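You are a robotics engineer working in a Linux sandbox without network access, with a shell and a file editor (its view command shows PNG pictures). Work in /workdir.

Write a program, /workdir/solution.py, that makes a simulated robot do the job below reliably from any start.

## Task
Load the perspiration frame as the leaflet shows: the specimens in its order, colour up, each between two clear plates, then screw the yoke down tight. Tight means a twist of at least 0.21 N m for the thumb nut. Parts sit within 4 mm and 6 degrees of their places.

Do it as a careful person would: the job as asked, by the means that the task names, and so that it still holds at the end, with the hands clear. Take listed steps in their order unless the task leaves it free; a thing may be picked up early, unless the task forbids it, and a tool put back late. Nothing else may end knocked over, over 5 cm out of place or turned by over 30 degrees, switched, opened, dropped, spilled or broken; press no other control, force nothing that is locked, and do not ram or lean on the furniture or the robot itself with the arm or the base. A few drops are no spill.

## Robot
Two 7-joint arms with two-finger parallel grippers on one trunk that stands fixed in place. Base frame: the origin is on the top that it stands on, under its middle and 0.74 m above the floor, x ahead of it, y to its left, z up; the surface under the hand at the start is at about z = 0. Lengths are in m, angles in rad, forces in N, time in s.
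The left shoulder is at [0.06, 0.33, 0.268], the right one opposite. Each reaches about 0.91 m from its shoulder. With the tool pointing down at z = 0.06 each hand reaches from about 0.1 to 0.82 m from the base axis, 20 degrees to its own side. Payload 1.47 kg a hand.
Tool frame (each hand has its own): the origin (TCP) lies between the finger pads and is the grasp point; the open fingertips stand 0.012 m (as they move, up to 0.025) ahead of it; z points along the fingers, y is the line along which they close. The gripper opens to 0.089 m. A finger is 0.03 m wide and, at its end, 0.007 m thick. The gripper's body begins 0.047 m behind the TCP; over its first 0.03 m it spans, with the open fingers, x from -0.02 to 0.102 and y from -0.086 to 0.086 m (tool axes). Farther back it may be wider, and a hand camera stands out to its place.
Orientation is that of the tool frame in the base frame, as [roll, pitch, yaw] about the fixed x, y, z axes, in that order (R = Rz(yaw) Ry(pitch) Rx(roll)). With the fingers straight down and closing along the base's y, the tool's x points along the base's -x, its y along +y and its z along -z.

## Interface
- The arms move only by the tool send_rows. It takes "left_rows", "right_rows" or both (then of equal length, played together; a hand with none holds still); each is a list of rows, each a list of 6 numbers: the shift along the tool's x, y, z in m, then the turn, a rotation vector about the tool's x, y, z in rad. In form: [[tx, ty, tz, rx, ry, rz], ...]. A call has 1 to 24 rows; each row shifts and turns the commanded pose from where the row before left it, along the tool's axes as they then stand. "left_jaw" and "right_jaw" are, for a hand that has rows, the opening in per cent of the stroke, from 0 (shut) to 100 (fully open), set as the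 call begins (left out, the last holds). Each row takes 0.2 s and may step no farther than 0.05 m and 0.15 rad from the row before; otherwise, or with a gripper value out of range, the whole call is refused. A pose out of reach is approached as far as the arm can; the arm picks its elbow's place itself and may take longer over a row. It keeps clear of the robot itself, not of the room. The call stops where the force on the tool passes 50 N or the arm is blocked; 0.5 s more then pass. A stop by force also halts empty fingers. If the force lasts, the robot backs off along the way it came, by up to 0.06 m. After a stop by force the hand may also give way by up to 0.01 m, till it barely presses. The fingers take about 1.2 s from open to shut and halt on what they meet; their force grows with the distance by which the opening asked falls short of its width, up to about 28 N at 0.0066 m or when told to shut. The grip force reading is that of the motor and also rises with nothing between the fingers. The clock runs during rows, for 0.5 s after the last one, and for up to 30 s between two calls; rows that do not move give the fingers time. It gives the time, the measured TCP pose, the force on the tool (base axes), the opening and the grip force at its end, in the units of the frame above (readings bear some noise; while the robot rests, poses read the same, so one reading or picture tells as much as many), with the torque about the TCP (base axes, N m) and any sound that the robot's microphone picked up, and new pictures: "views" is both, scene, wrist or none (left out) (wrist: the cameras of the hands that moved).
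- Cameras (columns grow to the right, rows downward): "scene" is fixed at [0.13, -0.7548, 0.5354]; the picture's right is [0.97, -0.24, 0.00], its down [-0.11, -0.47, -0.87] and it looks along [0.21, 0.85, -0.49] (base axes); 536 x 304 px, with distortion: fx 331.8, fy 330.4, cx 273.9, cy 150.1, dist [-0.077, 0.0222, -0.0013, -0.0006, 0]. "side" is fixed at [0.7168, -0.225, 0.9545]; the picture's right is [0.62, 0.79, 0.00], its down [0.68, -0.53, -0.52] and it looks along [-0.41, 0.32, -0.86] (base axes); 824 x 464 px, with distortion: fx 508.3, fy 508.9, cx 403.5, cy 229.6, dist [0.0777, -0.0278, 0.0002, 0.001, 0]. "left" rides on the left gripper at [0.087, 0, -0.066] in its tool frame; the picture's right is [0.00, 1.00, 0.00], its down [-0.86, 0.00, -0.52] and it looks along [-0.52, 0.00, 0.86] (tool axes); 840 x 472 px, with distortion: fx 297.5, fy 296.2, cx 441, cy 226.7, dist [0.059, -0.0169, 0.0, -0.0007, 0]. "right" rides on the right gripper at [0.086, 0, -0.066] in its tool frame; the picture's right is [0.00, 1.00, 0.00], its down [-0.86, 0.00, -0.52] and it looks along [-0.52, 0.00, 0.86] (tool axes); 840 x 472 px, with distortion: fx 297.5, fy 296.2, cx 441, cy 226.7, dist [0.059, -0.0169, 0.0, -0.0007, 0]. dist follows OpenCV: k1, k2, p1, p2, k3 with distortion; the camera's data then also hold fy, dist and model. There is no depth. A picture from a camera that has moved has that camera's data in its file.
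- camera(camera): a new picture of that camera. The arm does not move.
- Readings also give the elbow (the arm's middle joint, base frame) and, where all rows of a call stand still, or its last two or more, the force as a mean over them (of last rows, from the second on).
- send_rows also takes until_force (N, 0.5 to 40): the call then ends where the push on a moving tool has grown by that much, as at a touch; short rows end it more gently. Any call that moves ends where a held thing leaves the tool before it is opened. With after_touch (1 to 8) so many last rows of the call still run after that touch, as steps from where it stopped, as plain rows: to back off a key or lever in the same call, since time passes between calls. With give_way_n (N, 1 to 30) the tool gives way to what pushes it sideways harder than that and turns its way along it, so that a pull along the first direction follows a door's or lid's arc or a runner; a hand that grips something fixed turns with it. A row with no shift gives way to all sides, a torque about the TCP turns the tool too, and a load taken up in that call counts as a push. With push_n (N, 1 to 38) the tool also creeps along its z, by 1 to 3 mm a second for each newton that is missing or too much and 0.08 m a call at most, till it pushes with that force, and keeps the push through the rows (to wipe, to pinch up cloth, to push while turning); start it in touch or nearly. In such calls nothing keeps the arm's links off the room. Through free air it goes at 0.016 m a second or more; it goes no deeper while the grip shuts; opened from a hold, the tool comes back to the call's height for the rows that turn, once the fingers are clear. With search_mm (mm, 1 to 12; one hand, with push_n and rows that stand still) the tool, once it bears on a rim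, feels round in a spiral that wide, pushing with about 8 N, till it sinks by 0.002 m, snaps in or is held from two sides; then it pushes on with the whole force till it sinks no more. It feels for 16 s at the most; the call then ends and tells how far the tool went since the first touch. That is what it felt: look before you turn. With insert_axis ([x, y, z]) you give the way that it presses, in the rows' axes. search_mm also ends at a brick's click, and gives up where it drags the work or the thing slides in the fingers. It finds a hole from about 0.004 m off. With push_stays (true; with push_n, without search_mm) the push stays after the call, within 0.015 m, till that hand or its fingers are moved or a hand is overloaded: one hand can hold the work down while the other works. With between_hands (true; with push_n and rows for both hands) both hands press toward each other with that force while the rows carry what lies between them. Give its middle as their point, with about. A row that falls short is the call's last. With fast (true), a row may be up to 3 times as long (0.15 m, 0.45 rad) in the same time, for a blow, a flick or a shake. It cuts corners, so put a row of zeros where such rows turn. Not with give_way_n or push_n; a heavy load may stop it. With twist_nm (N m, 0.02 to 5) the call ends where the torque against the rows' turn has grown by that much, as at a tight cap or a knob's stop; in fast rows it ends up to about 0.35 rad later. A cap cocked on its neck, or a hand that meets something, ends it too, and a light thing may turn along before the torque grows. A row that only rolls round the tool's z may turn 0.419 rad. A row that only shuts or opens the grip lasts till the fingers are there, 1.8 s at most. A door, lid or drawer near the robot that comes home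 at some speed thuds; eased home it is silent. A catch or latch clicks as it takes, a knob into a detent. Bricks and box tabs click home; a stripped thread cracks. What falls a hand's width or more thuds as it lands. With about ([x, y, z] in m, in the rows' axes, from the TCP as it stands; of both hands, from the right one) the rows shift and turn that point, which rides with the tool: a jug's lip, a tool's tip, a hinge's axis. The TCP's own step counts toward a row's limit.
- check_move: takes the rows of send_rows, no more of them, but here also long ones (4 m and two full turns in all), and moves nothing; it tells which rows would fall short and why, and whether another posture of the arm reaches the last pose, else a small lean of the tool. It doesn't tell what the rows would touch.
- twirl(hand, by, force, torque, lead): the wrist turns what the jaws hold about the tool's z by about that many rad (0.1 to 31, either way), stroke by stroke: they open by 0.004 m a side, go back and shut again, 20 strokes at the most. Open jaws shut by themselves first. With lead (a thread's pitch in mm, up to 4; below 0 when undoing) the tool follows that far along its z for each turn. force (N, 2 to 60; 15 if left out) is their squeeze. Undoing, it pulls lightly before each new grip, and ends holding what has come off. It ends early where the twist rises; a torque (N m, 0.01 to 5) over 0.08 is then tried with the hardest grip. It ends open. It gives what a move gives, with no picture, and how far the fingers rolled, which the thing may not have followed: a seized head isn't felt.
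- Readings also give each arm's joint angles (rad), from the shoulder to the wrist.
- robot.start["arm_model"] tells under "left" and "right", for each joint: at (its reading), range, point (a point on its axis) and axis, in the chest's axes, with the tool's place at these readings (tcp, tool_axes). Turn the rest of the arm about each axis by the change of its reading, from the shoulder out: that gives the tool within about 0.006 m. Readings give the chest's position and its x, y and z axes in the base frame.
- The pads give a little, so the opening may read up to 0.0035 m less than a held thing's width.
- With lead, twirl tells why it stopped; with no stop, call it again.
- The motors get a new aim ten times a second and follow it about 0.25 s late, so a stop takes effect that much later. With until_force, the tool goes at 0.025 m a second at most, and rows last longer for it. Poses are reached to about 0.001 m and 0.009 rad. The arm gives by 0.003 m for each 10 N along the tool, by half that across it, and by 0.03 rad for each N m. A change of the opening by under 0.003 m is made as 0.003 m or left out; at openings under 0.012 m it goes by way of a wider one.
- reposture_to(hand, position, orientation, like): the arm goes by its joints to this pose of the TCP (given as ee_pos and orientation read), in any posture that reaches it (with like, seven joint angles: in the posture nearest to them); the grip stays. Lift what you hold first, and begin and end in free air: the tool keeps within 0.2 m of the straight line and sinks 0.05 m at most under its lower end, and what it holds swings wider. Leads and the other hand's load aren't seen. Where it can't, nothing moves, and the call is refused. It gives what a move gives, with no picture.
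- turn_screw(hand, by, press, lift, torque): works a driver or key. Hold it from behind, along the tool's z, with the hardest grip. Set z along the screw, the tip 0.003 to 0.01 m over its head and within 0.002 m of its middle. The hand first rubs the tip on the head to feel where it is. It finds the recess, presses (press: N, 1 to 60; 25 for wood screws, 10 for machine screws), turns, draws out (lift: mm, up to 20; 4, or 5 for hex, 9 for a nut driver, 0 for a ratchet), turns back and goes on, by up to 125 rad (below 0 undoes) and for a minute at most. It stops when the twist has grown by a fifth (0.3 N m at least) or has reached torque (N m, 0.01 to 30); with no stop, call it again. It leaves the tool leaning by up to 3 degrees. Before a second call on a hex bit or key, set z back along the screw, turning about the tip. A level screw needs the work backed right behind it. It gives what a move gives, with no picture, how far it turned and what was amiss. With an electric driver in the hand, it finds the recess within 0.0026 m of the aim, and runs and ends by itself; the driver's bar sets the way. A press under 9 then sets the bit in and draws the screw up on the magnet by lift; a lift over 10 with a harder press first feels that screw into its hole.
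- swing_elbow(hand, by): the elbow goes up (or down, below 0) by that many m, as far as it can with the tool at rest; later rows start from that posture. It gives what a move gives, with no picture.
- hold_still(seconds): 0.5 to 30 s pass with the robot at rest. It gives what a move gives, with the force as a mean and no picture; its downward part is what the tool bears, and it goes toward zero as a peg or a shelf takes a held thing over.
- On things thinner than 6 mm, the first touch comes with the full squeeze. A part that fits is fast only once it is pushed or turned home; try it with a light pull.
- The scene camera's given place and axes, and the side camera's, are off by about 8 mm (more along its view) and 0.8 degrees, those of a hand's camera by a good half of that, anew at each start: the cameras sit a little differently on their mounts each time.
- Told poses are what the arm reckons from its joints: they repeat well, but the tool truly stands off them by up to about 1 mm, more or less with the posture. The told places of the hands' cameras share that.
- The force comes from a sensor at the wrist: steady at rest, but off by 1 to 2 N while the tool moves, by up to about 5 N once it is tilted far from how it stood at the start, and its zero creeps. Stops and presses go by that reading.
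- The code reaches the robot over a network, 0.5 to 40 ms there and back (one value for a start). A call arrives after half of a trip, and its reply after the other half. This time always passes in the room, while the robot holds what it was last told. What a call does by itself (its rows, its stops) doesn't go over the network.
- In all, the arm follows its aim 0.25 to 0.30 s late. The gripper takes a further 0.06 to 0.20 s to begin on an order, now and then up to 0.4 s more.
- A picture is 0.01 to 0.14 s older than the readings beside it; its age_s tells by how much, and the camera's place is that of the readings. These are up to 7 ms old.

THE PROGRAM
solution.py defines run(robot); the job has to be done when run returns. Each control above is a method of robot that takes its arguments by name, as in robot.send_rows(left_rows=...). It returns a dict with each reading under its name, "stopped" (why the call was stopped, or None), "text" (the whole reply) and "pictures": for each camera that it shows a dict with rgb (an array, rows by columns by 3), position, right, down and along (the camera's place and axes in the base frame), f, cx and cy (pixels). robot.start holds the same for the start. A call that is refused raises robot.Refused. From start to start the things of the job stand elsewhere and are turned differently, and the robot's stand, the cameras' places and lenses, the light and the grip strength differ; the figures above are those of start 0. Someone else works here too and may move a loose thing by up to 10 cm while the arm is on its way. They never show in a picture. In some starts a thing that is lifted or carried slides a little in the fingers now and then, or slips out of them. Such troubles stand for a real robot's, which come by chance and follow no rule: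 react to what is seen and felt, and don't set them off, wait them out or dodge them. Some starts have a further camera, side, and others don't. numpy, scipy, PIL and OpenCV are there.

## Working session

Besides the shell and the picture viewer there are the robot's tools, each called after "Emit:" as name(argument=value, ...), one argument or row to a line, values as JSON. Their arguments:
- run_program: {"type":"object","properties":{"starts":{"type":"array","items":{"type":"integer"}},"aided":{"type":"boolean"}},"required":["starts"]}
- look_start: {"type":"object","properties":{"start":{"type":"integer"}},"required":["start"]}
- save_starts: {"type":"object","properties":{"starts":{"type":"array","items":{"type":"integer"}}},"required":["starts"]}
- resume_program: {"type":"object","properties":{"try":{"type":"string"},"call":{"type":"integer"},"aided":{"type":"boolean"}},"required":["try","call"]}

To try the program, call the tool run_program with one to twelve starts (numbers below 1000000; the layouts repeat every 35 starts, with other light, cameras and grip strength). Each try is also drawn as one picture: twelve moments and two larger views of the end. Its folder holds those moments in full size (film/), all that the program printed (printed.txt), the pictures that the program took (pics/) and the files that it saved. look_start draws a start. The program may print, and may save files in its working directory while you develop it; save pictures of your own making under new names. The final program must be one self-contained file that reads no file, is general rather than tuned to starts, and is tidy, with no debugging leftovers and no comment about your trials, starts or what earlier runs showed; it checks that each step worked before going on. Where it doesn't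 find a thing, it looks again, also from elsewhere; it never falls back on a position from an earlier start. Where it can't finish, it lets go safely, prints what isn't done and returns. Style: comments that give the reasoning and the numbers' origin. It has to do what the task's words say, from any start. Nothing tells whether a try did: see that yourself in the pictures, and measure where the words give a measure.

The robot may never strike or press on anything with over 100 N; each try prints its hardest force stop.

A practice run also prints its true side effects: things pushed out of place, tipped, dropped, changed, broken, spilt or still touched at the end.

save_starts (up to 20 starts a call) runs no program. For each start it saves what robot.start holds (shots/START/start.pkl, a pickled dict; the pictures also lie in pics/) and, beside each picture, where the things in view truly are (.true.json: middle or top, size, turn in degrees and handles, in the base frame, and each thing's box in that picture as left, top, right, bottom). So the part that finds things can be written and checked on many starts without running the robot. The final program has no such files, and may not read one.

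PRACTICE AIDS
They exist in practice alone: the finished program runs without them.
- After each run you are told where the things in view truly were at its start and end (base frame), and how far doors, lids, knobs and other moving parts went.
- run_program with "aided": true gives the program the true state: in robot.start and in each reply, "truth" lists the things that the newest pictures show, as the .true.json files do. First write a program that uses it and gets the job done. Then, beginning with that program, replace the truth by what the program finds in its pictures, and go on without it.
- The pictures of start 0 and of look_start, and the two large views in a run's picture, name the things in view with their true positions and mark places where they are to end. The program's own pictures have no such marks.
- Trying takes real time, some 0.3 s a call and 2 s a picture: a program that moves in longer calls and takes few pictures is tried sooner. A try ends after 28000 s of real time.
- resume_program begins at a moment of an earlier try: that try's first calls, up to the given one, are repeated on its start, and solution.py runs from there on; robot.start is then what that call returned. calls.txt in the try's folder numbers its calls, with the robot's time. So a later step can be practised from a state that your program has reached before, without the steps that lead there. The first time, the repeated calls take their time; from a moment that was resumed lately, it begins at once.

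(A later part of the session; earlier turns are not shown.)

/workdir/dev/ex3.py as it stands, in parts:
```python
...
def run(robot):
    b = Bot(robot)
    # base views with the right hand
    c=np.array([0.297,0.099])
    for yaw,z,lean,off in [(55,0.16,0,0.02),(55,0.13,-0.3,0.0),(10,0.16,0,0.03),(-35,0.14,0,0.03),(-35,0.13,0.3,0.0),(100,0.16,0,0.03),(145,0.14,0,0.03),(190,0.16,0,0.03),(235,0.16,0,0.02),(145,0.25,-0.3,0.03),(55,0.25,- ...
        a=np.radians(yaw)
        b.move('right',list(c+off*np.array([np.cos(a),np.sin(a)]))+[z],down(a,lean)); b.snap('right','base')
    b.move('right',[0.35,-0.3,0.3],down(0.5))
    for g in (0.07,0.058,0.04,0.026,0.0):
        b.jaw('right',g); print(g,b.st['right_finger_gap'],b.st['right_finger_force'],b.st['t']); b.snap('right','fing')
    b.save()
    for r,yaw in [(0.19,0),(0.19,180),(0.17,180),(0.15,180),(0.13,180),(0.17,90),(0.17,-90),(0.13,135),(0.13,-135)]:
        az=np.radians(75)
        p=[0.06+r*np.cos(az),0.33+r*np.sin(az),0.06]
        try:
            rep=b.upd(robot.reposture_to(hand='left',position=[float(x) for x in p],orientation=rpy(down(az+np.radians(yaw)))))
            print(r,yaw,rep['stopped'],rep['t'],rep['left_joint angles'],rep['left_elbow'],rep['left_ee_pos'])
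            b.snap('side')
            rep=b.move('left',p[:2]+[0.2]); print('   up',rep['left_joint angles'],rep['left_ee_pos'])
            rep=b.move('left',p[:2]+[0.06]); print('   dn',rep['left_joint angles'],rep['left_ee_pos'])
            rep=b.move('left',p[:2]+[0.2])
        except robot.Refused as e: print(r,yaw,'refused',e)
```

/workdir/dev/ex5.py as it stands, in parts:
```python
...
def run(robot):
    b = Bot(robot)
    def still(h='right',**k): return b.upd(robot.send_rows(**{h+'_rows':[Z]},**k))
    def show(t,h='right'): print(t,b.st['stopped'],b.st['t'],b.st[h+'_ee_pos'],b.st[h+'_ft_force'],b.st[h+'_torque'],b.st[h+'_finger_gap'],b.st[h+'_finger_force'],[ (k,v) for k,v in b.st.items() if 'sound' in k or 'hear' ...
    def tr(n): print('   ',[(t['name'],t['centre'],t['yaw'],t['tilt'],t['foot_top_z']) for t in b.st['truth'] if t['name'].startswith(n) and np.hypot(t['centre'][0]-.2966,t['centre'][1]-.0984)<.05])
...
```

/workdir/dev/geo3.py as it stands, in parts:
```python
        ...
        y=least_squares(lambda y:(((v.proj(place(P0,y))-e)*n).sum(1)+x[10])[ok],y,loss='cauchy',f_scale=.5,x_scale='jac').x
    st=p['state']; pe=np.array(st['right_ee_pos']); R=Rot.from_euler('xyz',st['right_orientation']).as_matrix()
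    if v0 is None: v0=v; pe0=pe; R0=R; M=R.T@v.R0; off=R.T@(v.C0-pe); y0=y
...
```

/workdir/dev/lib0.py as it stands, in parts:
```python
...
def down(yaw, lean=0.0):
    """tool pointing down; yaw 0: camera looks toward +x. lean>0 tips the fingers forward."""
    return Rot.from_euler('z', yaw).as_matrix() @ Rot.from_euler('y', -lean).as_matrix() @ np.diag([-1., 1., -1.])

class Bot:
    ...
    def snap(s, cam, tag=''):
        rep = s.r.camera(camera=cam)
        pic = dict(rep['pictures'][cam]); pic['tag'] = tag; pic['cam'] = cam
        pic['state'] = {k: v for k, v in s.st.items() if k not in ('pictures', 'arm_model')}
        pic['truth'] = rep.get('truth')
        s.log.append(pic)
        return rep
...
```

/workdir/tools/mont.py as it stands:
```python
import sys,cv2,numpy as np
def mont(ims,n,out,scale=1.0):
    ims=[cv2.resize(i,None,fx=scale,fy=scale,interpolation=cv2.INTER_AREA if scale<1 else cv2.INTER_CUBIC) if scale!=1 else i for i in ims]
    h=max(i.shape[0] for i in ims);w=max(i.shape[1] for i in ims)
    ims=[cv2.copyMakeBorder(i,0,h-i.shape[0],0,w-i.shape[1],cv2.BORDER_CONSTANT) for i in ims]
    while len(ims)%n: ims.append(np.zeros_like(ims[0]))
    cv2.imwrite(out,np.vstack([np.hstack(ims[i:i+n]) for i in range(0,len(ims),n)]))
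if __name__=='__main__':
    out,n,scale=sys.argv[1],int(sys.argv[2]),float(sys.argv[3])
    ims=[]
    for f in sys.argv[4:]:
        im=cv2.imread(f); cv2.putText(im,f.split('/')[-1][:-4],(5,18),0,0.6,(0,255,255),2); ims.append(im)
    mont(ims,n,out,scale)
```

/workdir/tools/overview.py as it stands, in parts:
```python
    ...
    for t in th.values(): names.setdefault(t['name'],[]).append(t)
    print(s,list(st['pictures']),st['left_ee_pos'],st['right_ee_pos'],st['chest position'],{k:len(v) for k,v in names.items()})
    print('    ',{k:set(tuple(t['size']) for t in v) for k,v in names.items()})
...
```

View /workdir/view/a.png

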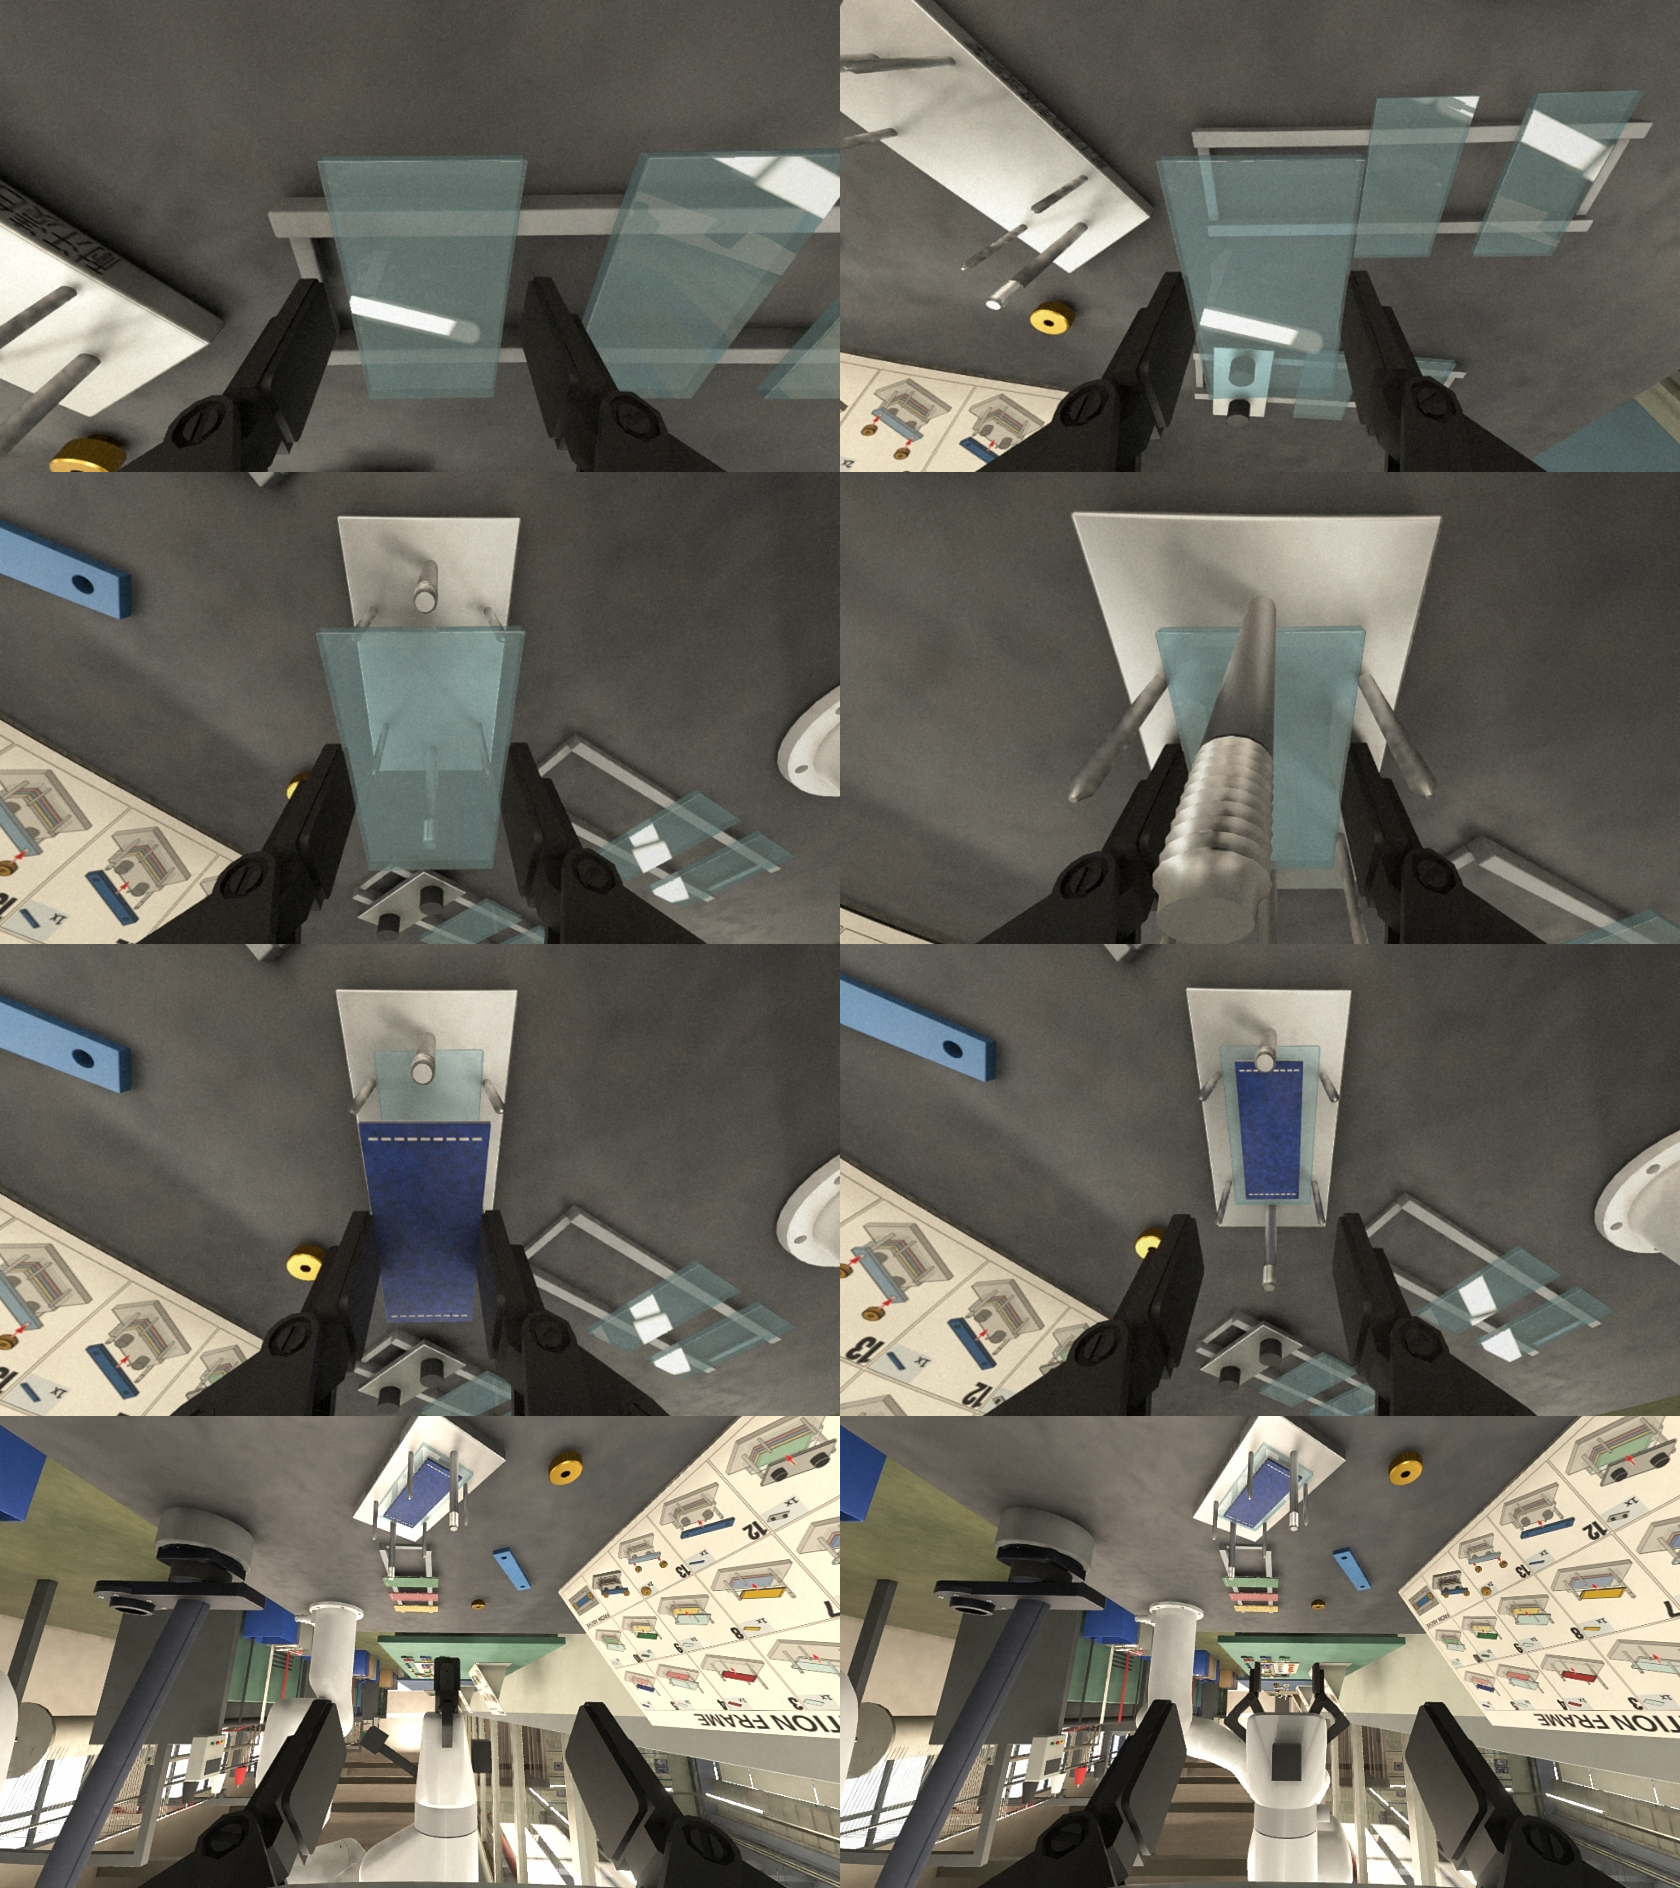

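```bash
cd /workdir; df -h . | tail -1
cat > dev/p1_core.py <<'E'
"""Load a perspiration frame as its leaflet shows and screw the yoke down.

The hand cameras find the parts and read the leaflet. Each part is pinched across its width,
measured again in the fingers just above the frame, and lowered until it is felt to seat.
Lengths are in m, angles in rad, forces in N; poses are 4 x 4 matrices in the base frame.
"""
import itertools
from dataclasses import dataclass

import cv2
import numpy as np
from scipy.optimize import least_squares
from scipy.spatial.transform import Rotation

# ----------------------------------------------------------------------------------------------
# The kit's dimensions. A part's origin is the middle of its underside, its x runs along it.
# ----------------------------------------------------------------------------------------------
RACK_TOP = 0.012                       # rails on which plates and specimens wait
STUD_X, STUD_TOP = 0.0625, 0.090       # the two studs; a plate has 1 mm of play at each
LEAFLET_WIDTH, LEAFLET_DEPTH, LEAFLET_HEIGHT = 0.42, 0.193, 0.265

# The robot's figures, from its data sheet.
STROKE = 0.0889
ROW_STEP, ROW_TURN, MAX_ROWS = 0.045, 0.135, 24     # a tenth under the limits of a row
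STILL = [0.0] * 6
TRAVEL_Z = 0.14                        # fingertips and load then pass 25 mm over the studs


class Trouble(Exception):
    """A step that could not be done."""


# ----------------------------------------------------------------------------------------------
# Poses
# ----------------------------------------------------------------------------------------------
def rotation(vector):
    return cv2.Rodrigues(np.asarray(vector, float))[0]


def rotation_vector(matrix):
    return Rotation.from_matrix(matrix).as_rotvec()


def make_pose(position=(0, 0, 0), matrix=None):
    pose = np.eye(4)
    pose[:3, 3] = position
    if matrix is not None:
        pose[:3, :3] = matrix
    return pose


def flat_pose(x, y, z, yaw):
    return make_pose((x, y, z), rotation((0, 0, yaw)))


def nudge(change):
    """The pose of a small shift (first three numbers) and turn (last three)."""
    return make_pose(change[:3], rotation(change[3:6]))


def inverse(pose):
    return make_pose(-pose[:3, :3].T @ pose[:3, 3], pose[:3, :3].T)


def apply(pose, points):
    return np.asarray(points) @ pose[:3, :3].T + pose[:3, 3]


def shifted(pose, x=0.0, y=0.0, z=0.0):
    return make_pose(pose[:3, 3] + (x, y, z), pose[:3, :3])


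def at_height(pose, z):
    return shifted(pose, z=z - pose[2, 3])


def heading(pose):
    """The yaw of a part, or of a hand (the way its camera faces), read from the y axis."""
    return np.arctan2(-pose[0, 1], pose[1, 1])


def wrap(angle):
    return (angle + np.pi) % (2 * np.pi) - np.pi


FINGERS_DOWN = make_pose(matrix=np.diag([-1.0, 1.0, -1.0]))


def hand_pose(x, y, z, yaw, lean=0.0):
    """Fingers down, the camera facing along yaw; a lean swings the fingertips that way."""
    return flat_pose(x, y, z, yaw) @ nudge((0, 0, 0, 0, -lean, 0)) @ FINGERS_DOWN


def between(start, end, step, turn):
    """Poses at even steps along the straight way from start (left out) to end."""
    shift = end[:3, 3] - start[:3, 3]
    swing = rotation_vector(start[:3, :3].T @ end[:3, :3])
    count = max(1, int(np.ceil(max(np.linalg.norm(shift) / step, np.linalg.norm(swing) / turn))))
    return [make_pose(start[:3, 3] + shift * k, start[:3, :3] @ rotation(swing * k))
            for k in np.arange(1, count + 1) / count]


def subdivide(start, poses, step, turn):
    return [p for a, b in zip([start] + poses, poses) for p in between(a, b, step, turn)]


def as_rows(start, poses):
    steps = [inverse(a) @ b for a, b in zip([start] + poses, poses)]
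    return [s[:3, 3].tolist() + rotation_vector(s[:3, :3]).tolist() for s in steps]


def fingertip(gap):
    """How far the fingertips stand ahead of the TCP. They ride on 55 mm links, which gives
    the data sheet's 12 mm when open and its 25 mm at the most."""
    across = 0.0355 - (STROKE - gap) / 2
    return np.sqrt(0.055 ** 2 - across ** 2) - 0.030


# ----------------------------------------------------------------------------------------------
# One arm: its readings, its kinematics and its plain moves
# ----------------------------------------------------------------------------------------------
class Arm:
    def __init__(self, robot, readings, side):
        self.robot, self.readings, self.side = robot, readings, side
        self.outward = 1 if side == "left" else -1
        model = robot.start["arm_model"][side]
        chest = make_pose(robot.start["chest position"], np.array(robot.start["chest axes"]).T)
        self.points = apply(chest, model["point"])
        self.axes = np.array(model["axis"]) @ chest[:3, :3].T
        self.axes /= np.linalg.norm(self.axes, axis=1, keepdims=True)
        self.zero = np.array(model["at"])
        self.tool = chest @ make_pose(model["tcp"], np.array(model["tool_axes"]).T)
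        self.low, self.high = np.array(model["range"]).T
        self.shoulder = self.points[0]
        self.mount_error = np.zeros(6)    # of the camera, in its own axes; found by calibrating
        self.mounts = []                  # the camera's told place on the tool, each picture
        self.calibrated = False

    @property
    def pose(self):
        turn = Rotation.from_euler("xyz", self.readings[self.side + "_orientation"])
        return make_pose(self.readings[self.side + "_ee_pos"], turn.as_matrix())

    @property
    def joints(self):
        return np.array(self.readings[self.side + "_joint angles"])

    @property
    def gap(self):
        return self.readings[self.side + "_finger_gap"]

    @property
    def force(self):
        return np.array(self.readings[self.side + "_ft_force"])

    def polar(self, point):
        """Distance and bearing of a point from the shoulder's upright axis."""
        x, y = point[:2] - self.shoulder[:2]
        return np.hypot(x, y), np.arctan2(y, x)

    def around(self, radius, bearing):
        return self.shoulder[:2] + radius * np.array([np.cos(bearing), np.sin(bearing)])

    def forward(self, joints):
        """The joints' points and axes, and the tool's pose, at these joint angles."""
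        turn, shift = np.eye(3), np.zeros(3)
        points, axes = np.empty((7, 3)), np.empty((7, 3))
        for i, angle in enumerate(joints - self.zero):
            points[i], axes[i] = turn @ self.points[i] + shift, turn @ self.axes[i]
            turn = turn @ rotation(self.axes[i] * angle)
            shift = points[i] - turn @ self.points[i]
        return points, axes, make_pose(shift, turn) @ self.tool

    def solve(self, pose, joints, rounds=12, locked=None):
        """Joint angles near the given ones that reach the pose (damped least squares), or None.
        The joints' ranges are left for the caller to judge."""
        joints = np.array(joints, float)
        for _ in range(rounds):
            points, axes, tool = self.forward(joints)
            miss = np.r_[pose[:3, 3] - tool[:3, 3],
                         0.3 * rotation_vector(pose[:3, :3] @ tool[:3, :3].T)]
            if np.linalg.norm(miss) < 0.001:
                return joints
            jacobian = np.vstack([np.cross(axes, tool[:3, 3] - points).T, 0.3 * axes.T])
            if locked is not None:
                jacobian[:, locked] = 0
            step = jacobian.T @ np.linalg.solve(jacobian @ jacobian.T + 1e-4 * np.eye(6), miss)
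            joints += step / max(1.0, np.abs(step).max() / 0.4)
        return None

    def follow(self, joints, poses):
        """The postures that the arm takes along a string of poses, or None."""
        postures = []
        for pose in subdivide(self.forward(joints)[2], poses, 0.04, 0.3):
            joints = self.solve(pose, joints)
            if joints is None:
                return None
            postures.append(joints)
        return postures

    def slack(self, joints):
        """How far the joint nearest to an end of its range is from it."""
        return min((joints - self.low).min(), (self.high - joints).min())

    def postures(self, pose):
        """Postures that reach a pose: wrist plain or turned over (which lets the hand come
        close to its own column), and the elbow upright or swung to either side."""
        radius, bearing = self.polar(pose[:3, 3])
        stretch = np.interp(radius, (0.2, 0.7), (0.0, 1.0))
        found = []
        for over, swing in itertools.product((0, 1, -1), (0.0, 0.5, -0.5, 1.1, -1.1)):
            seed = np.array([-self.outward * bearing - swing * (1 - stretch) / 2,
                             -0.6 + 1.8 * stretch, swing, 2.8 - 2.2 * stretch,
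                             2.4 * over, -0.9 if over else 0.9, 0.0])
            points, axes, tool = self.forward(seed)
            seed[6] = wrap(heading(pose) - heading(tool)) * np.sign(axes[6, 2])
            joints = self.solve(pose, seed, rounds=30, locked=2)
            if joints is None:
                continue
            joints[[0, 4, 6]] = wrap(joints[[0, 4, 6]])
            if self.slack(joints) > 0.08 and all(np.abs(joints - f).max() > 0.1 for f in found):
                found.append(joints)
        return found

    def balls(self, joints, gap):
        """Balls (x, y, z, radius) that cover the links, and those that cover the hand."""
        points, axes, tool = self.forward(joints)
        elbow, wrist, flange = points[3], points[4], points[6]
        forearm = wrist - 0.26 * axes[4] * np.sign(axes[4] @ (wrist - elbow))
        chain = [((self.shoulder + points[2]) / 2, 0.07), (points[2], 0.07), (elbow, 0.075),
                 (forearm, 0.06), ((2 * forearm + wrist) / 3, 0.055),
                 ((forearm + 2 * wrist) / 3, 0.055), (wrist, 0.07),
                 (flange - 0.08 * tool[:3, 2], 0.05), (flange, 0.045)]
        hand = [(0, 0, -0.11, 0.05), (0, 0, -0.07, 0.035), (0.087, 0, -0.074, 0.024),
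                (0.062, 0, -0.105, 0.022), (-0.052, 0, -0.09, 0.025)]
        for side in (1, -1):
            hand += [(0, side * (gap / 2 + 0.006), 0.004, 0.017),
                     (0, side * (gap / 2 + 0.014), -0.03, 0.022),
                     (0, side * (gap / 2 + 0.016), -0.06, 0.026)]
        hand = np.array(hand)
        return (np.array([np.r_[p, r] for p, r in chain]),
                np.c_[apply(tool, hand[:, :3]), hand[:, 3]])

    def call(self, control, **arguments):
        """Give an order, keep its readings and return why it stopped, if it did."""
        reply = getattr(self.robot, control)(**arguments)
        self.readings.update(reply)
        return reply["stopped"]

    def send(self, rows, gap=None, **options):
        if gap is not None:
            options[self.side + "_jaw"] = float(np.clip(100 * gap / STROKE, 0, 100))
        for first in range(0, len(rows), MAX_ROWS):
            options[self.side + "_rows"] = rows[first:first + MAX_ROWS]
            stopped = self.call("send_rows", **options)
            if stopped:
                return stopped
        return None

    def move(self, poses, step=ROW_STEP, **options):
        """Go straight from pose to pose. The arm follows 0.3 s late and pictures are up to
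        0.14 s old, so two still rows end the move."""
        rows = as_rows(self.pose, subdivide(self.pose, poses, step, ROW_TURN))
        return self.send(rows + [STILL] * 2, **options)

    def set_gap(self, gap):
        return self.send([STILL], gap=gap)

    def accepts(self, poses):
        """Whether the robot's own check finds the whole way in reach and clear of itself."""
        rows = as_rows(self.pose, poses)
        reply = self.robot.check_move(**{self.side + "_rows": rows})
        return "fall short" not in reply["text"]


# ----------------------------------------------------------------------------------------------
# Finding ways that keep clear of the room
# ----------------------------------------------------------------------------------------------
def rod_clearance(balls, start, end, radius):
    start, along = np.asarray(start, float), np.subtract(end, start)
    share = np.clip((balls[:, :3] - start) @ along / (along @ along), 0, 1)
    distance = np.linalg.norm(balls[:, :3] - start - share[:, None] * along, axis=1)
    return (distance - balls[:, 3] - radius).min()


class Pilot:
    """Plans the arms' ways. The robot keeps clear of itself, but knows nothing of the room."""

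    def __init__(self, robot):
        self.robot = robot
        readings = dict(robot.start)
        self.arms = [Arm(robot, readings, side) for side in ("left", "right")]
        self.leaflet = None     # origin in the middle of its foot edge, x pointing behind it
        self.frame = None

    def other(self, arm):
        return self.arms[arm is self.arms[0]]

    def room_clearance(self, links, hand):
        """The least distance of the arm from the top, the leaflet and the wall behind that."""
        least = (links[:, 2] - links[:, 3]).min()
        if self.leaflet is not None:
            balls = np.vstack([links, hand])
            x, y, z = apply(inverse(self.leaflet), balls[:, :3]).T
            slant = np.hypot(LEAFLET_DEPTH, LEAFLET_HEIGHT)
            before = (z * LEAFLET_DEPTH - x * LEAFLET_HEIGHT) / slant
            outside = np.maximum.reduce([before, z - LEAFLET_HEIGHT, x - LEAFLET_DEPTH, -x])
            beside = np.abs(y) - LEAFLET_WIDTH / 2
            wedge = np.hypot(np.maximum(outside, 0), np.maximum(beside, 0))
            wall = LEAFLET_DEPTH + 0.04 - x
            least = min(least, (wedge - balls[:, 3]).min(), (wall - balls[:, 3])[1:].min())
        return least

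    def own_clearance(self, arm, joints, links, hand):
        """A rough measure of the room that the robot's own check will find: from the arm's
        column, the mast between the arms and the other arm."""
        column = rod_clearance(hand, np.r_[arm.shoulder[:2], 0], arm.shoulder, 0.066)
        folded = np.linalg.norm(links[6, :3] - arm.shoulder) - 0.138
        balls = np.vstack([links, hand])
        mast = rod_clearance(balls, (0, 0, 0), (-0.1, 0, 0.9), 0.05)
        other = self.other(arm).shoulder
        return min(column, folded, mast, rod_clearance(balls, np.r_[other[:2], 0], other, 0.07))

    def judge(self, arm, postures, gap):
        """What it costs to go through these postures; infinite if they won't do."""
        if postures is None:
            return np.inf
        slack = min(arm.slack(q) for q in postures)
        if slack < -0.15:       # a little may be made up for by the robot's choice of elbow
            return np.inf
        room = own = np.inf
        for joints in postures:
            links, hand = arm.balls(joints, gap)
            room = min(room, self.room_clearance(links, hand))
            own = min(own, self.own_clearance(arm, joints, links, hand))
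        if room < 0.002 or own < -0.02:
            return np.inf
        travel = np.abs(np.diff(postures, axis=0)).sum()
        return (0.1 * travel + 4 * max(0, 0.4 - slack) + 60 * max(0, 0.025 - room)
                + 100 * max(0, 0.01 - own))

    def routes(self, arm, goal):
        """Ways to a goal: low or over the leaflet, straight or round the shoulder, and with
        the wrist turning either way."""
        start = arm.pose
        turn = wrap(heading(goal) - heading(start))
        (r0, a0), (r1, a1) = arm.polar(start[:3, 3]), arm.polar(goal[:3, 3])
        upright = [rotation((0, 0, -heading(p))) @ p[:3, :3] for p in (start, goal)]
        tilt = rotation_vector(upright[0].T @ upright[1])
        for floor in (TRAVEL_Z, 0.22, 0.34):
            z0, z1 = max(floor, start[2, 3]), max(floor, goal[2, 3])
            for swing, bent in itertools.product((turn, turn - np.copysign(2 * np.pi, turn)),
                                                 (False, True)):
                route = [at_height(start, z0)]
                for k in np.arange(1, 7) / 6:
                    place = start[:2, 3] + k * (goal[:2, 3] - start[:2, 3])
                    if bent:
                        radius = max(r0 + k * (r1 - r0), 0.24 if k < 1 else 0)
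                        place = arm.around(radius, a0 + k * (a1 - a0))
                    matrix = (rotation((0, 0, heading(start) + k * swing)) @ upright[0]
                              @ rotation(k * tilt))
                    route.append(make_pose(np.r_[place, z0 + k * (z1 - z0)], matrix))
                yield floor, route + [goal]

    def by_rows(self, arm, options, gap):
        """Reach the first pose of the best option without a change of posture."""
        ranked = []
        for index, poses in enumerate(options):
            lowest = np.inf
            for floor, route in self.routes(arm, poses[0]):
                if floor > lowest:
                    break
                cost = self.judge(arm, arm.follow(arm.joints, route + poses[1:]), gap)
                if cost < np.inf:
                    ranked.append((cost + 0.05 * index, index, route))
                if cost < 1.5:
                    lowest = floor
        for _, index, route in sorted(ranked, key=lambda entry: entry[0])[:6]:
            if arm.accepts(route + options[index][1:]):
                return index, route
        return None, None

    def stages(self, arm, pose):
        """Free places near the arm's column, where it can change its posture."""
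        bearing = arm.polar(pose[:3, 3])[1]
        for aside in (0.0, 0.5, -0.5, 1.0, -1.0):
            place = arm.around(0.27, bearing + aside)
            yield hand_pose(*place, 0.23, heading(pose) + aside)

    def new_postures(self, arm, options, gap):
        """Postures at a stage from which an option can be done, the best first."""
        ranked = []
        for index, poses in enumerate(options):
            for joints in arm.postures(poses[-1]):
                for number, stage in enumerate(self.stages(arm, poses[0])):
                    lift = at_height(poses[0], max(poses[0][2, 3], TRAVEL_Z))
                    back = arm.follow(joints, poses[::-1] + [lift, stage])
                    cost = self.judge(arm, back, gap)
                    if cost < np.inf:
                        ranked.append((cost + 0.05 * index + 0.3 * number, stage, back[-1]))
                        break
        return sorted(ranked, key=lambda entry: entry[0])

    def change_posture(self, arm, stage, joints, gap):
        """Swing by the joints to a posture at a stage, from a stage, if that is clear."""
        near = [[s] for s in self.stages(arm, make_pose(stage[:3, 3], arm.pose[:3, :3]))]
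        _, route = self.by_rows(arm, near[:3], gap)
        if route is None:
            route = [at_height(arm.pose, max(arm.pose[2, 3], 0.23))]
        self.run(arm, route)
        swing = np.linspace(arm.joints, joints, 12)
        if min(self.room_clearance(*arm.balls(q, gap)) for q in swing) < 0.01:
            return False
        angles = Rotation.from_matrix(stage[:3, :3]).as_euler("xyz")
        try:
            stopped = arm.call("reposture_to", hand=arm.side, position=stage[:3, 3].tolist(),
                               orientation=angles.tolist(), like=joints.tolist())
        except self.robot.Refused:
            return False
        if stopped:
            raise Trouble(stopped)
        return True

    @staticmethod
    def run(arm, route, **options):
        stopped = arm.move(route, **options)
        if stopped:
            raise Trouble(stopped)

    def go(self, arm, options, gap=None):
        """Bring the hand to the first pose of one of the options (each a list of poses), such
        that the rest can follow in straight lines. Returns which option it took."""
        width = arm.gap if gap is None else gap
        index, route = self.by_rows(arm, options, width)
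        if route is None:
            for _, stage, joints in self.new_postures(arm, options, width)[:5]:
                if self.change_posture(arm, stage, joints, width):
                    index, route = self.by_rows(arm, options, width)
                    if route is not None:
                        break
        if route is None:
            raise Trouble(f"the {arm.side} hand finds no way there")
        self.run(arm, route, gap=gap)
        return index

    def park(self, arm):
        """Take an arm off to its own side, as far as the room allows."""
        radius, bearing = arm.polar(arm.pose[:3, 3])
        facing = heading(arm.pose) - bearing
        for aside, z in itertools.product((1.2, 0.8, 0.4, 0.0), (0.2, 0.34)):
            goal = arm.outward * aside
            if abs(bearing - goal) < 0.1 and radius < 0.35 and arm.pose[2, 3] > 0.19:
                return
            place = arm.around(0.28, goal)
            options = [[hand_pose(*place, z, facing + goal + turn)] for turn in (0, 0.8, -0.8)]
            _, route = self.by_rows(arm, options, arm.gap)
            if route is not None:
                self.run(arm, route)
                return
E
cat > dev/hook.py <<'E'

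# ---- development logging
import pickle, time
class Spy:
    def __init__(s, robot):
        s.r=robot; s.start=robot.start; s.Refused=robot.Refused; s.log=[]; s.tag=''; s.n=0; s.count={}; s.truth=robot.start.get('truth'); s.state={}
        s.note(robot.start)
    def note(s,rep):
        if rep.get('truth'): s.truth=rep['truth']
        s.state.update({k:v for k,v in rep.items() if k not in('pictures','arm_model','text','truth')})
        for cam,p in rep.get('pictures',{}).items():
            k=s.count[cam]=s.count.get(cam,-1)+1
            s.log.append(dict({a:b for a,b in p.items() if a!='rgb'},cam=cam,k=k,n=s.n,tag=s.tag,state=dict(s.state),truth=rep.get('truth')))
    def __getattr__(s,name):
        def f(**k):
            s.n+=1
            rep=getattr(s.r,name)(**k); s.note(rep)
            if rep['stopped'] and 'as much as was asked' not in rep['stopped']: print('  [%d] %s stopped: %s'%(s.n,name,rep['stopped']))
            if name=='reposture_to': print('  [%d] reposture'%s.n,k['hand'],np.round(k['like'],2),rep[k['hand']+'_joint angles'])
            if name=='check_move' and 'short' in rep['text']: print('  [%d] check:'%s.n,rep['text'][:200])
            for l in rep['text'].split('\n'):
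                if any(w in l.split(':')[0] for w in('sound','hear','micro')): print('  [%d]'%s.n,l)
            return rep
        return f
    def save(s): pickle.dump(s.log,open('log.pkl','wb'))
E
python3 - <<'E'
import pickle,sys,time
sys.path.insert(0,'dev')
from p1_core import *
class R: start=pickle.load(open('shots/0/start.pkl','rb'))
P=Pilot(R)
np.set_printoptions(precision=2,suppress=True,linewidth=150)
for arm in P.arms:
  for r,az,psi in[(0.4,0,np.pi),(0.15,0.3,np.pi),(0.68,-0.6,2.0)]:
    t=time.time();pose=hand_pose(*arm.around(r,az),0.033,az+psi)
    Q=arm.postures(pose);print(arm.side,r,az,psi,time.time()-t)
    for q in Q: print('  ',q,round(P.own_clearance(arm,q,*arm.balls(q,0.07)),3))
E
```

```text
/dev/vda        252G  1.8G   80G   3% /
left 0.4 0 3.141592653589793 0.04537677764892578
   [-0.    0.16  0.    2.51 -0.    0.47 -0.  ] 0.186
   [-0.52  0.18  0.5   2.5  -0.19  0.48  0.14] 0.187
   [ 0.52  0.18 -0.5   2.5   0.19  0.48 -0.14] 0.187
   [-1.16  0.39  1.1   2.47 -0.65  0.59  0.47] 0.196
   [ 1.16  0.39 -1.1   2.47  0.65  0.59 -0.47] 0.161
   [-0.36  0.59  0.5   1.92  2.73 -0.73 -2.76] 0.257
   [ 0.36  0.59 -0.5   1.92 -2.73 -0.73  2.76] 0.23
   [-0.77  0.85  1.1   2.    2.18 -0.95 -2.29] 0.257
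   [ 0.77  0.85 -1.1   2.   -2.18 -0.95  2.29] 0.191
left 0.15 0.3 3.141592653589793 0.05258035659790039
   [-1.72 -0.41  1.1   2.94 -2.37 -0.53  2.09] 0.008
   [ 1.14 -0.45 -1.1   2.95  2.32 -0.56 -2.01] 0.007
left 0.68 -0.6 2.0 0.17131638526916504
   [ 0.6   0.97  0.    1.15 -0.    1.02 -1.14] 0.208
   [ 0.31  1.03  0.5   1.13 -0.48  1.09 -0.92] 0.244
   [ 0.89  1.03 -0.5   1.13  0.48  1.09 -1.36] 0.172
   [ 0.06  1.28  1.1   1.09 -1.08  1.32 -0.73] 0.277
   [ 1.13  1.28 -1.1   1.09  1.08  1.32 -1.56] 0.109
right 0.4 0 3.141592653589793 0.043430328369140625
   [ 0.    0.16  0.    2.51 -0.    0.47  0.  ] 0.186
   [-0.52  0.18  0.5   2.5  -0.19  0.48  0.14] 0.187
   [ 0.52  0.18 -0.5   2.5   0.19  0.48 -0.14] 0.187
   [-1.16  0.39  1.1   2.47 -0.65  0.59  0.47] 0.196
   [ 1.16  0.39 -1.1   2.47  0.65  0.59 -0.47] 0.161
   [-0.36  0.59  0.5   1.92  2.73 -0.73 -2.76] 0.257
   [ 0.36  0.59 -0.5   1.92 -2.73 -0.73  2.76] 0.23
   [-0.77  0.85  1.1   2.    2.18 -0.95 -2.29] 0.257
   [ 0.77  0.85 -1.1   2.   -2.18 -0.95  2.29] 0.19
right 0.15 0.3 3.141592653589793 0.05131649971008301
   [-1.12 -0.41  1.1   2.94 -2.37 -0.53  2.09] 0.008
   [ 1.74 -0.45 -1.1   2.95  2.32 -0.56 -2.02] 0.007
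right 0.68 -0.6 2.0 0.1679821014404297
   [-0.6   0.97  0.    1.15  0.    1.02  1.14] 0.324
   [-0.89  1.03  0.5   1.13 -0.48  1.09  1.36] 0.343
   [-0.31  1.03 -0.5   1.13  0.48  1.09  0.92] 0.307
   [-1.13  1.28  1.1   1.08 -1.08  1.32  1.56] 0.362
   [-0.07  1.28 -1.1   1.08  1.08  1.32  0.73] 0.291
```

```bash
cd /workdir; python3 tools/mont.py view/a.png 3 0.6 shots/4/pics/000_left.png shots/4/pics/000_right.png shots/4/pics/000_scene.png shots/10/pics/000_left.png shots/22/pics/000_right.png shots/22/pics/000_scene.png; python3 -c "
import pickle
for s in (1,3,4,10,22):
    st=pickle.load(open(f'shots/{s}/start.pkl','rb')); print(s,st['left_joint angles'],st['left_elbow'],st['right_joint angles'],st['right_elbow'],st['left_orientation'],st['right_orientation'])"
```

```text
1 [1.096, -0.391, -0.607, 2.117, -0.225, 1.356, -2.569] [0.0538, 0.4069, 0.555] [0.841, -0.29, -0.185, 2.129, -0.056, 1.295, -2.463] [0.044, -0.3619, 0.5641] [3.141, 0.0, 3.14] [3.141, 0.002, -3.142]
3 [0.543, 0.178, 0.185, 1.524, -0.033, 1.44, -2.412] [0.143, 0.2689, 0.5471] [-1.497, -0.265, -0.044, 2.035, -0.014, 1.372, 1.602] [0.056, -0.3039, 0.5651] [3.141, 0.002, -3.141] [-3.141, -0.002, -3.14]
4 [0.728, -0.44, -0.15, 2.189, -0.065, 1.389, -2.539] [0.007, 0.3879, 0.555] [1.363, -0.634, -0.806, 2.19, -0.447, 1.435, -2.412] [0.0669, -0.4791, 0.5261] [-3.141, 0.0, -3.141] [-3.142, 0.0, 3.14]
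10 [0.684, -0.257, -0.248, 2.159, -0.066, 1.232, -2.676] [0.0489, 0.3561, 0.5641] [1.119, -0.522, -0.438, 2.089, -0.215, 1.534, -2.402] [0.034, -0.434, 0.5459] [-3.142, 0.0, -3.141] [3.141, 0.0, 3.141]
22 [0.698, -0.414, -0.319, 2.183, -0.129, 1.356, -2.71] [0.0148, 0.3891, 0.5559] [-0.899, 0.389, 1.452, 1.646, -0.389, 1.456, -2.548] [0.174, -0.3891, 0.537] [3.142, 0.0, -3.142] [3.141, 0.0, 3.142]
```

View /workdir/view/a.png

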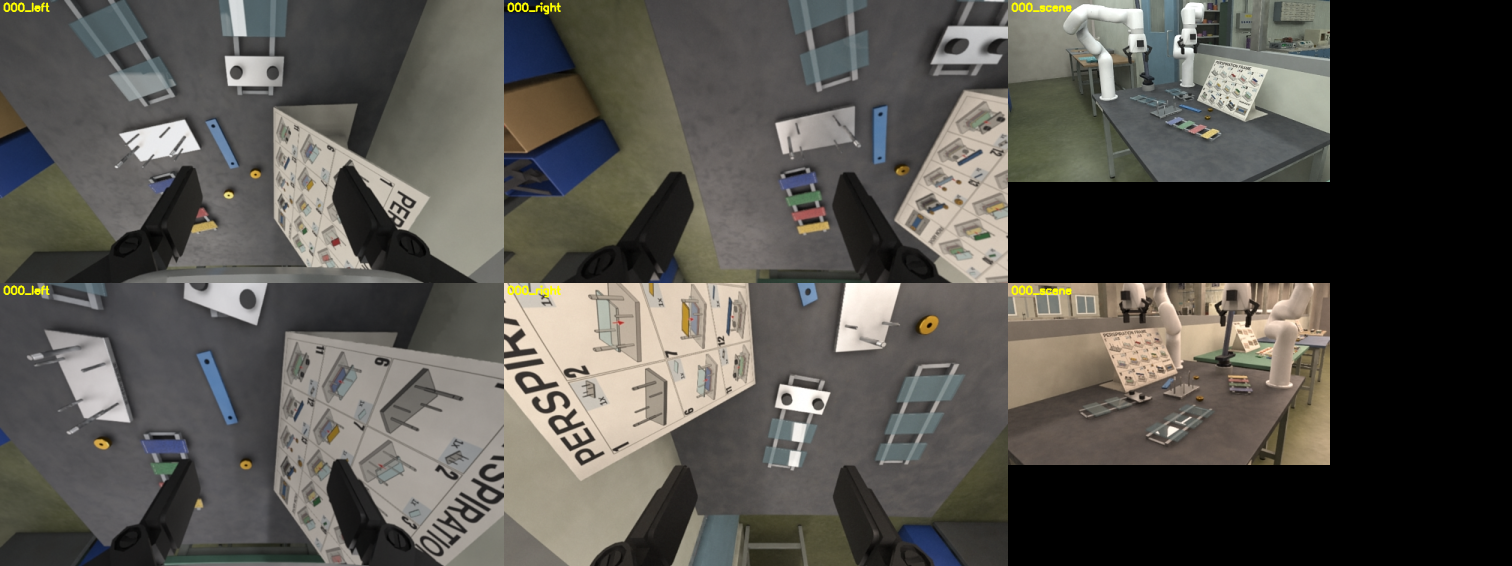

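```bash
cd /workdir; cat > dev/ex6.py <<'E'

MOUNT=make_pose((0.0864,0,-0.066),np.array([[0,-0.8558,-0.5173],[1,0,0],[0,-0.5173,0.8558]]))
def eye_pose(x,y,z,yaw,lean):
    p=hand_pose(0,0,0,yaw,lean); return shifted(p,*(np.array([x,y,z])-p[:3,:3]@MOUNT[:3,3]))
def run(robot):
    robot=Spy(robot); P=Pilot(robot); t=time.time()
    for arm in sorted(P.arms,key=lambda a:a.outward*a.pose[1,3]):
        P.run(arm,[at_height(arm.pose,0.37)])
        P.go(arm,[[eye_pose(0.27,arm.outward*0.22,0.44,arm.outward*0.25,-0.35)]])
    for arm in P.arms:
        for lean in(-0.35,0,0.35):
            P.go(arm,[[eye_pose(0.27,arm.outward*0.22,0.44,arm.outward*0.25,lean)]])
            robot.tag='survey'; robot.camera(camera=arm.side)
    print(time.time()-t,[a.joints for a in P.arms])
    robot.save()
E
cat dev/p1_core.py dev/hook.py dev/ex6.py > solution.py
```

```text
(no output)
```

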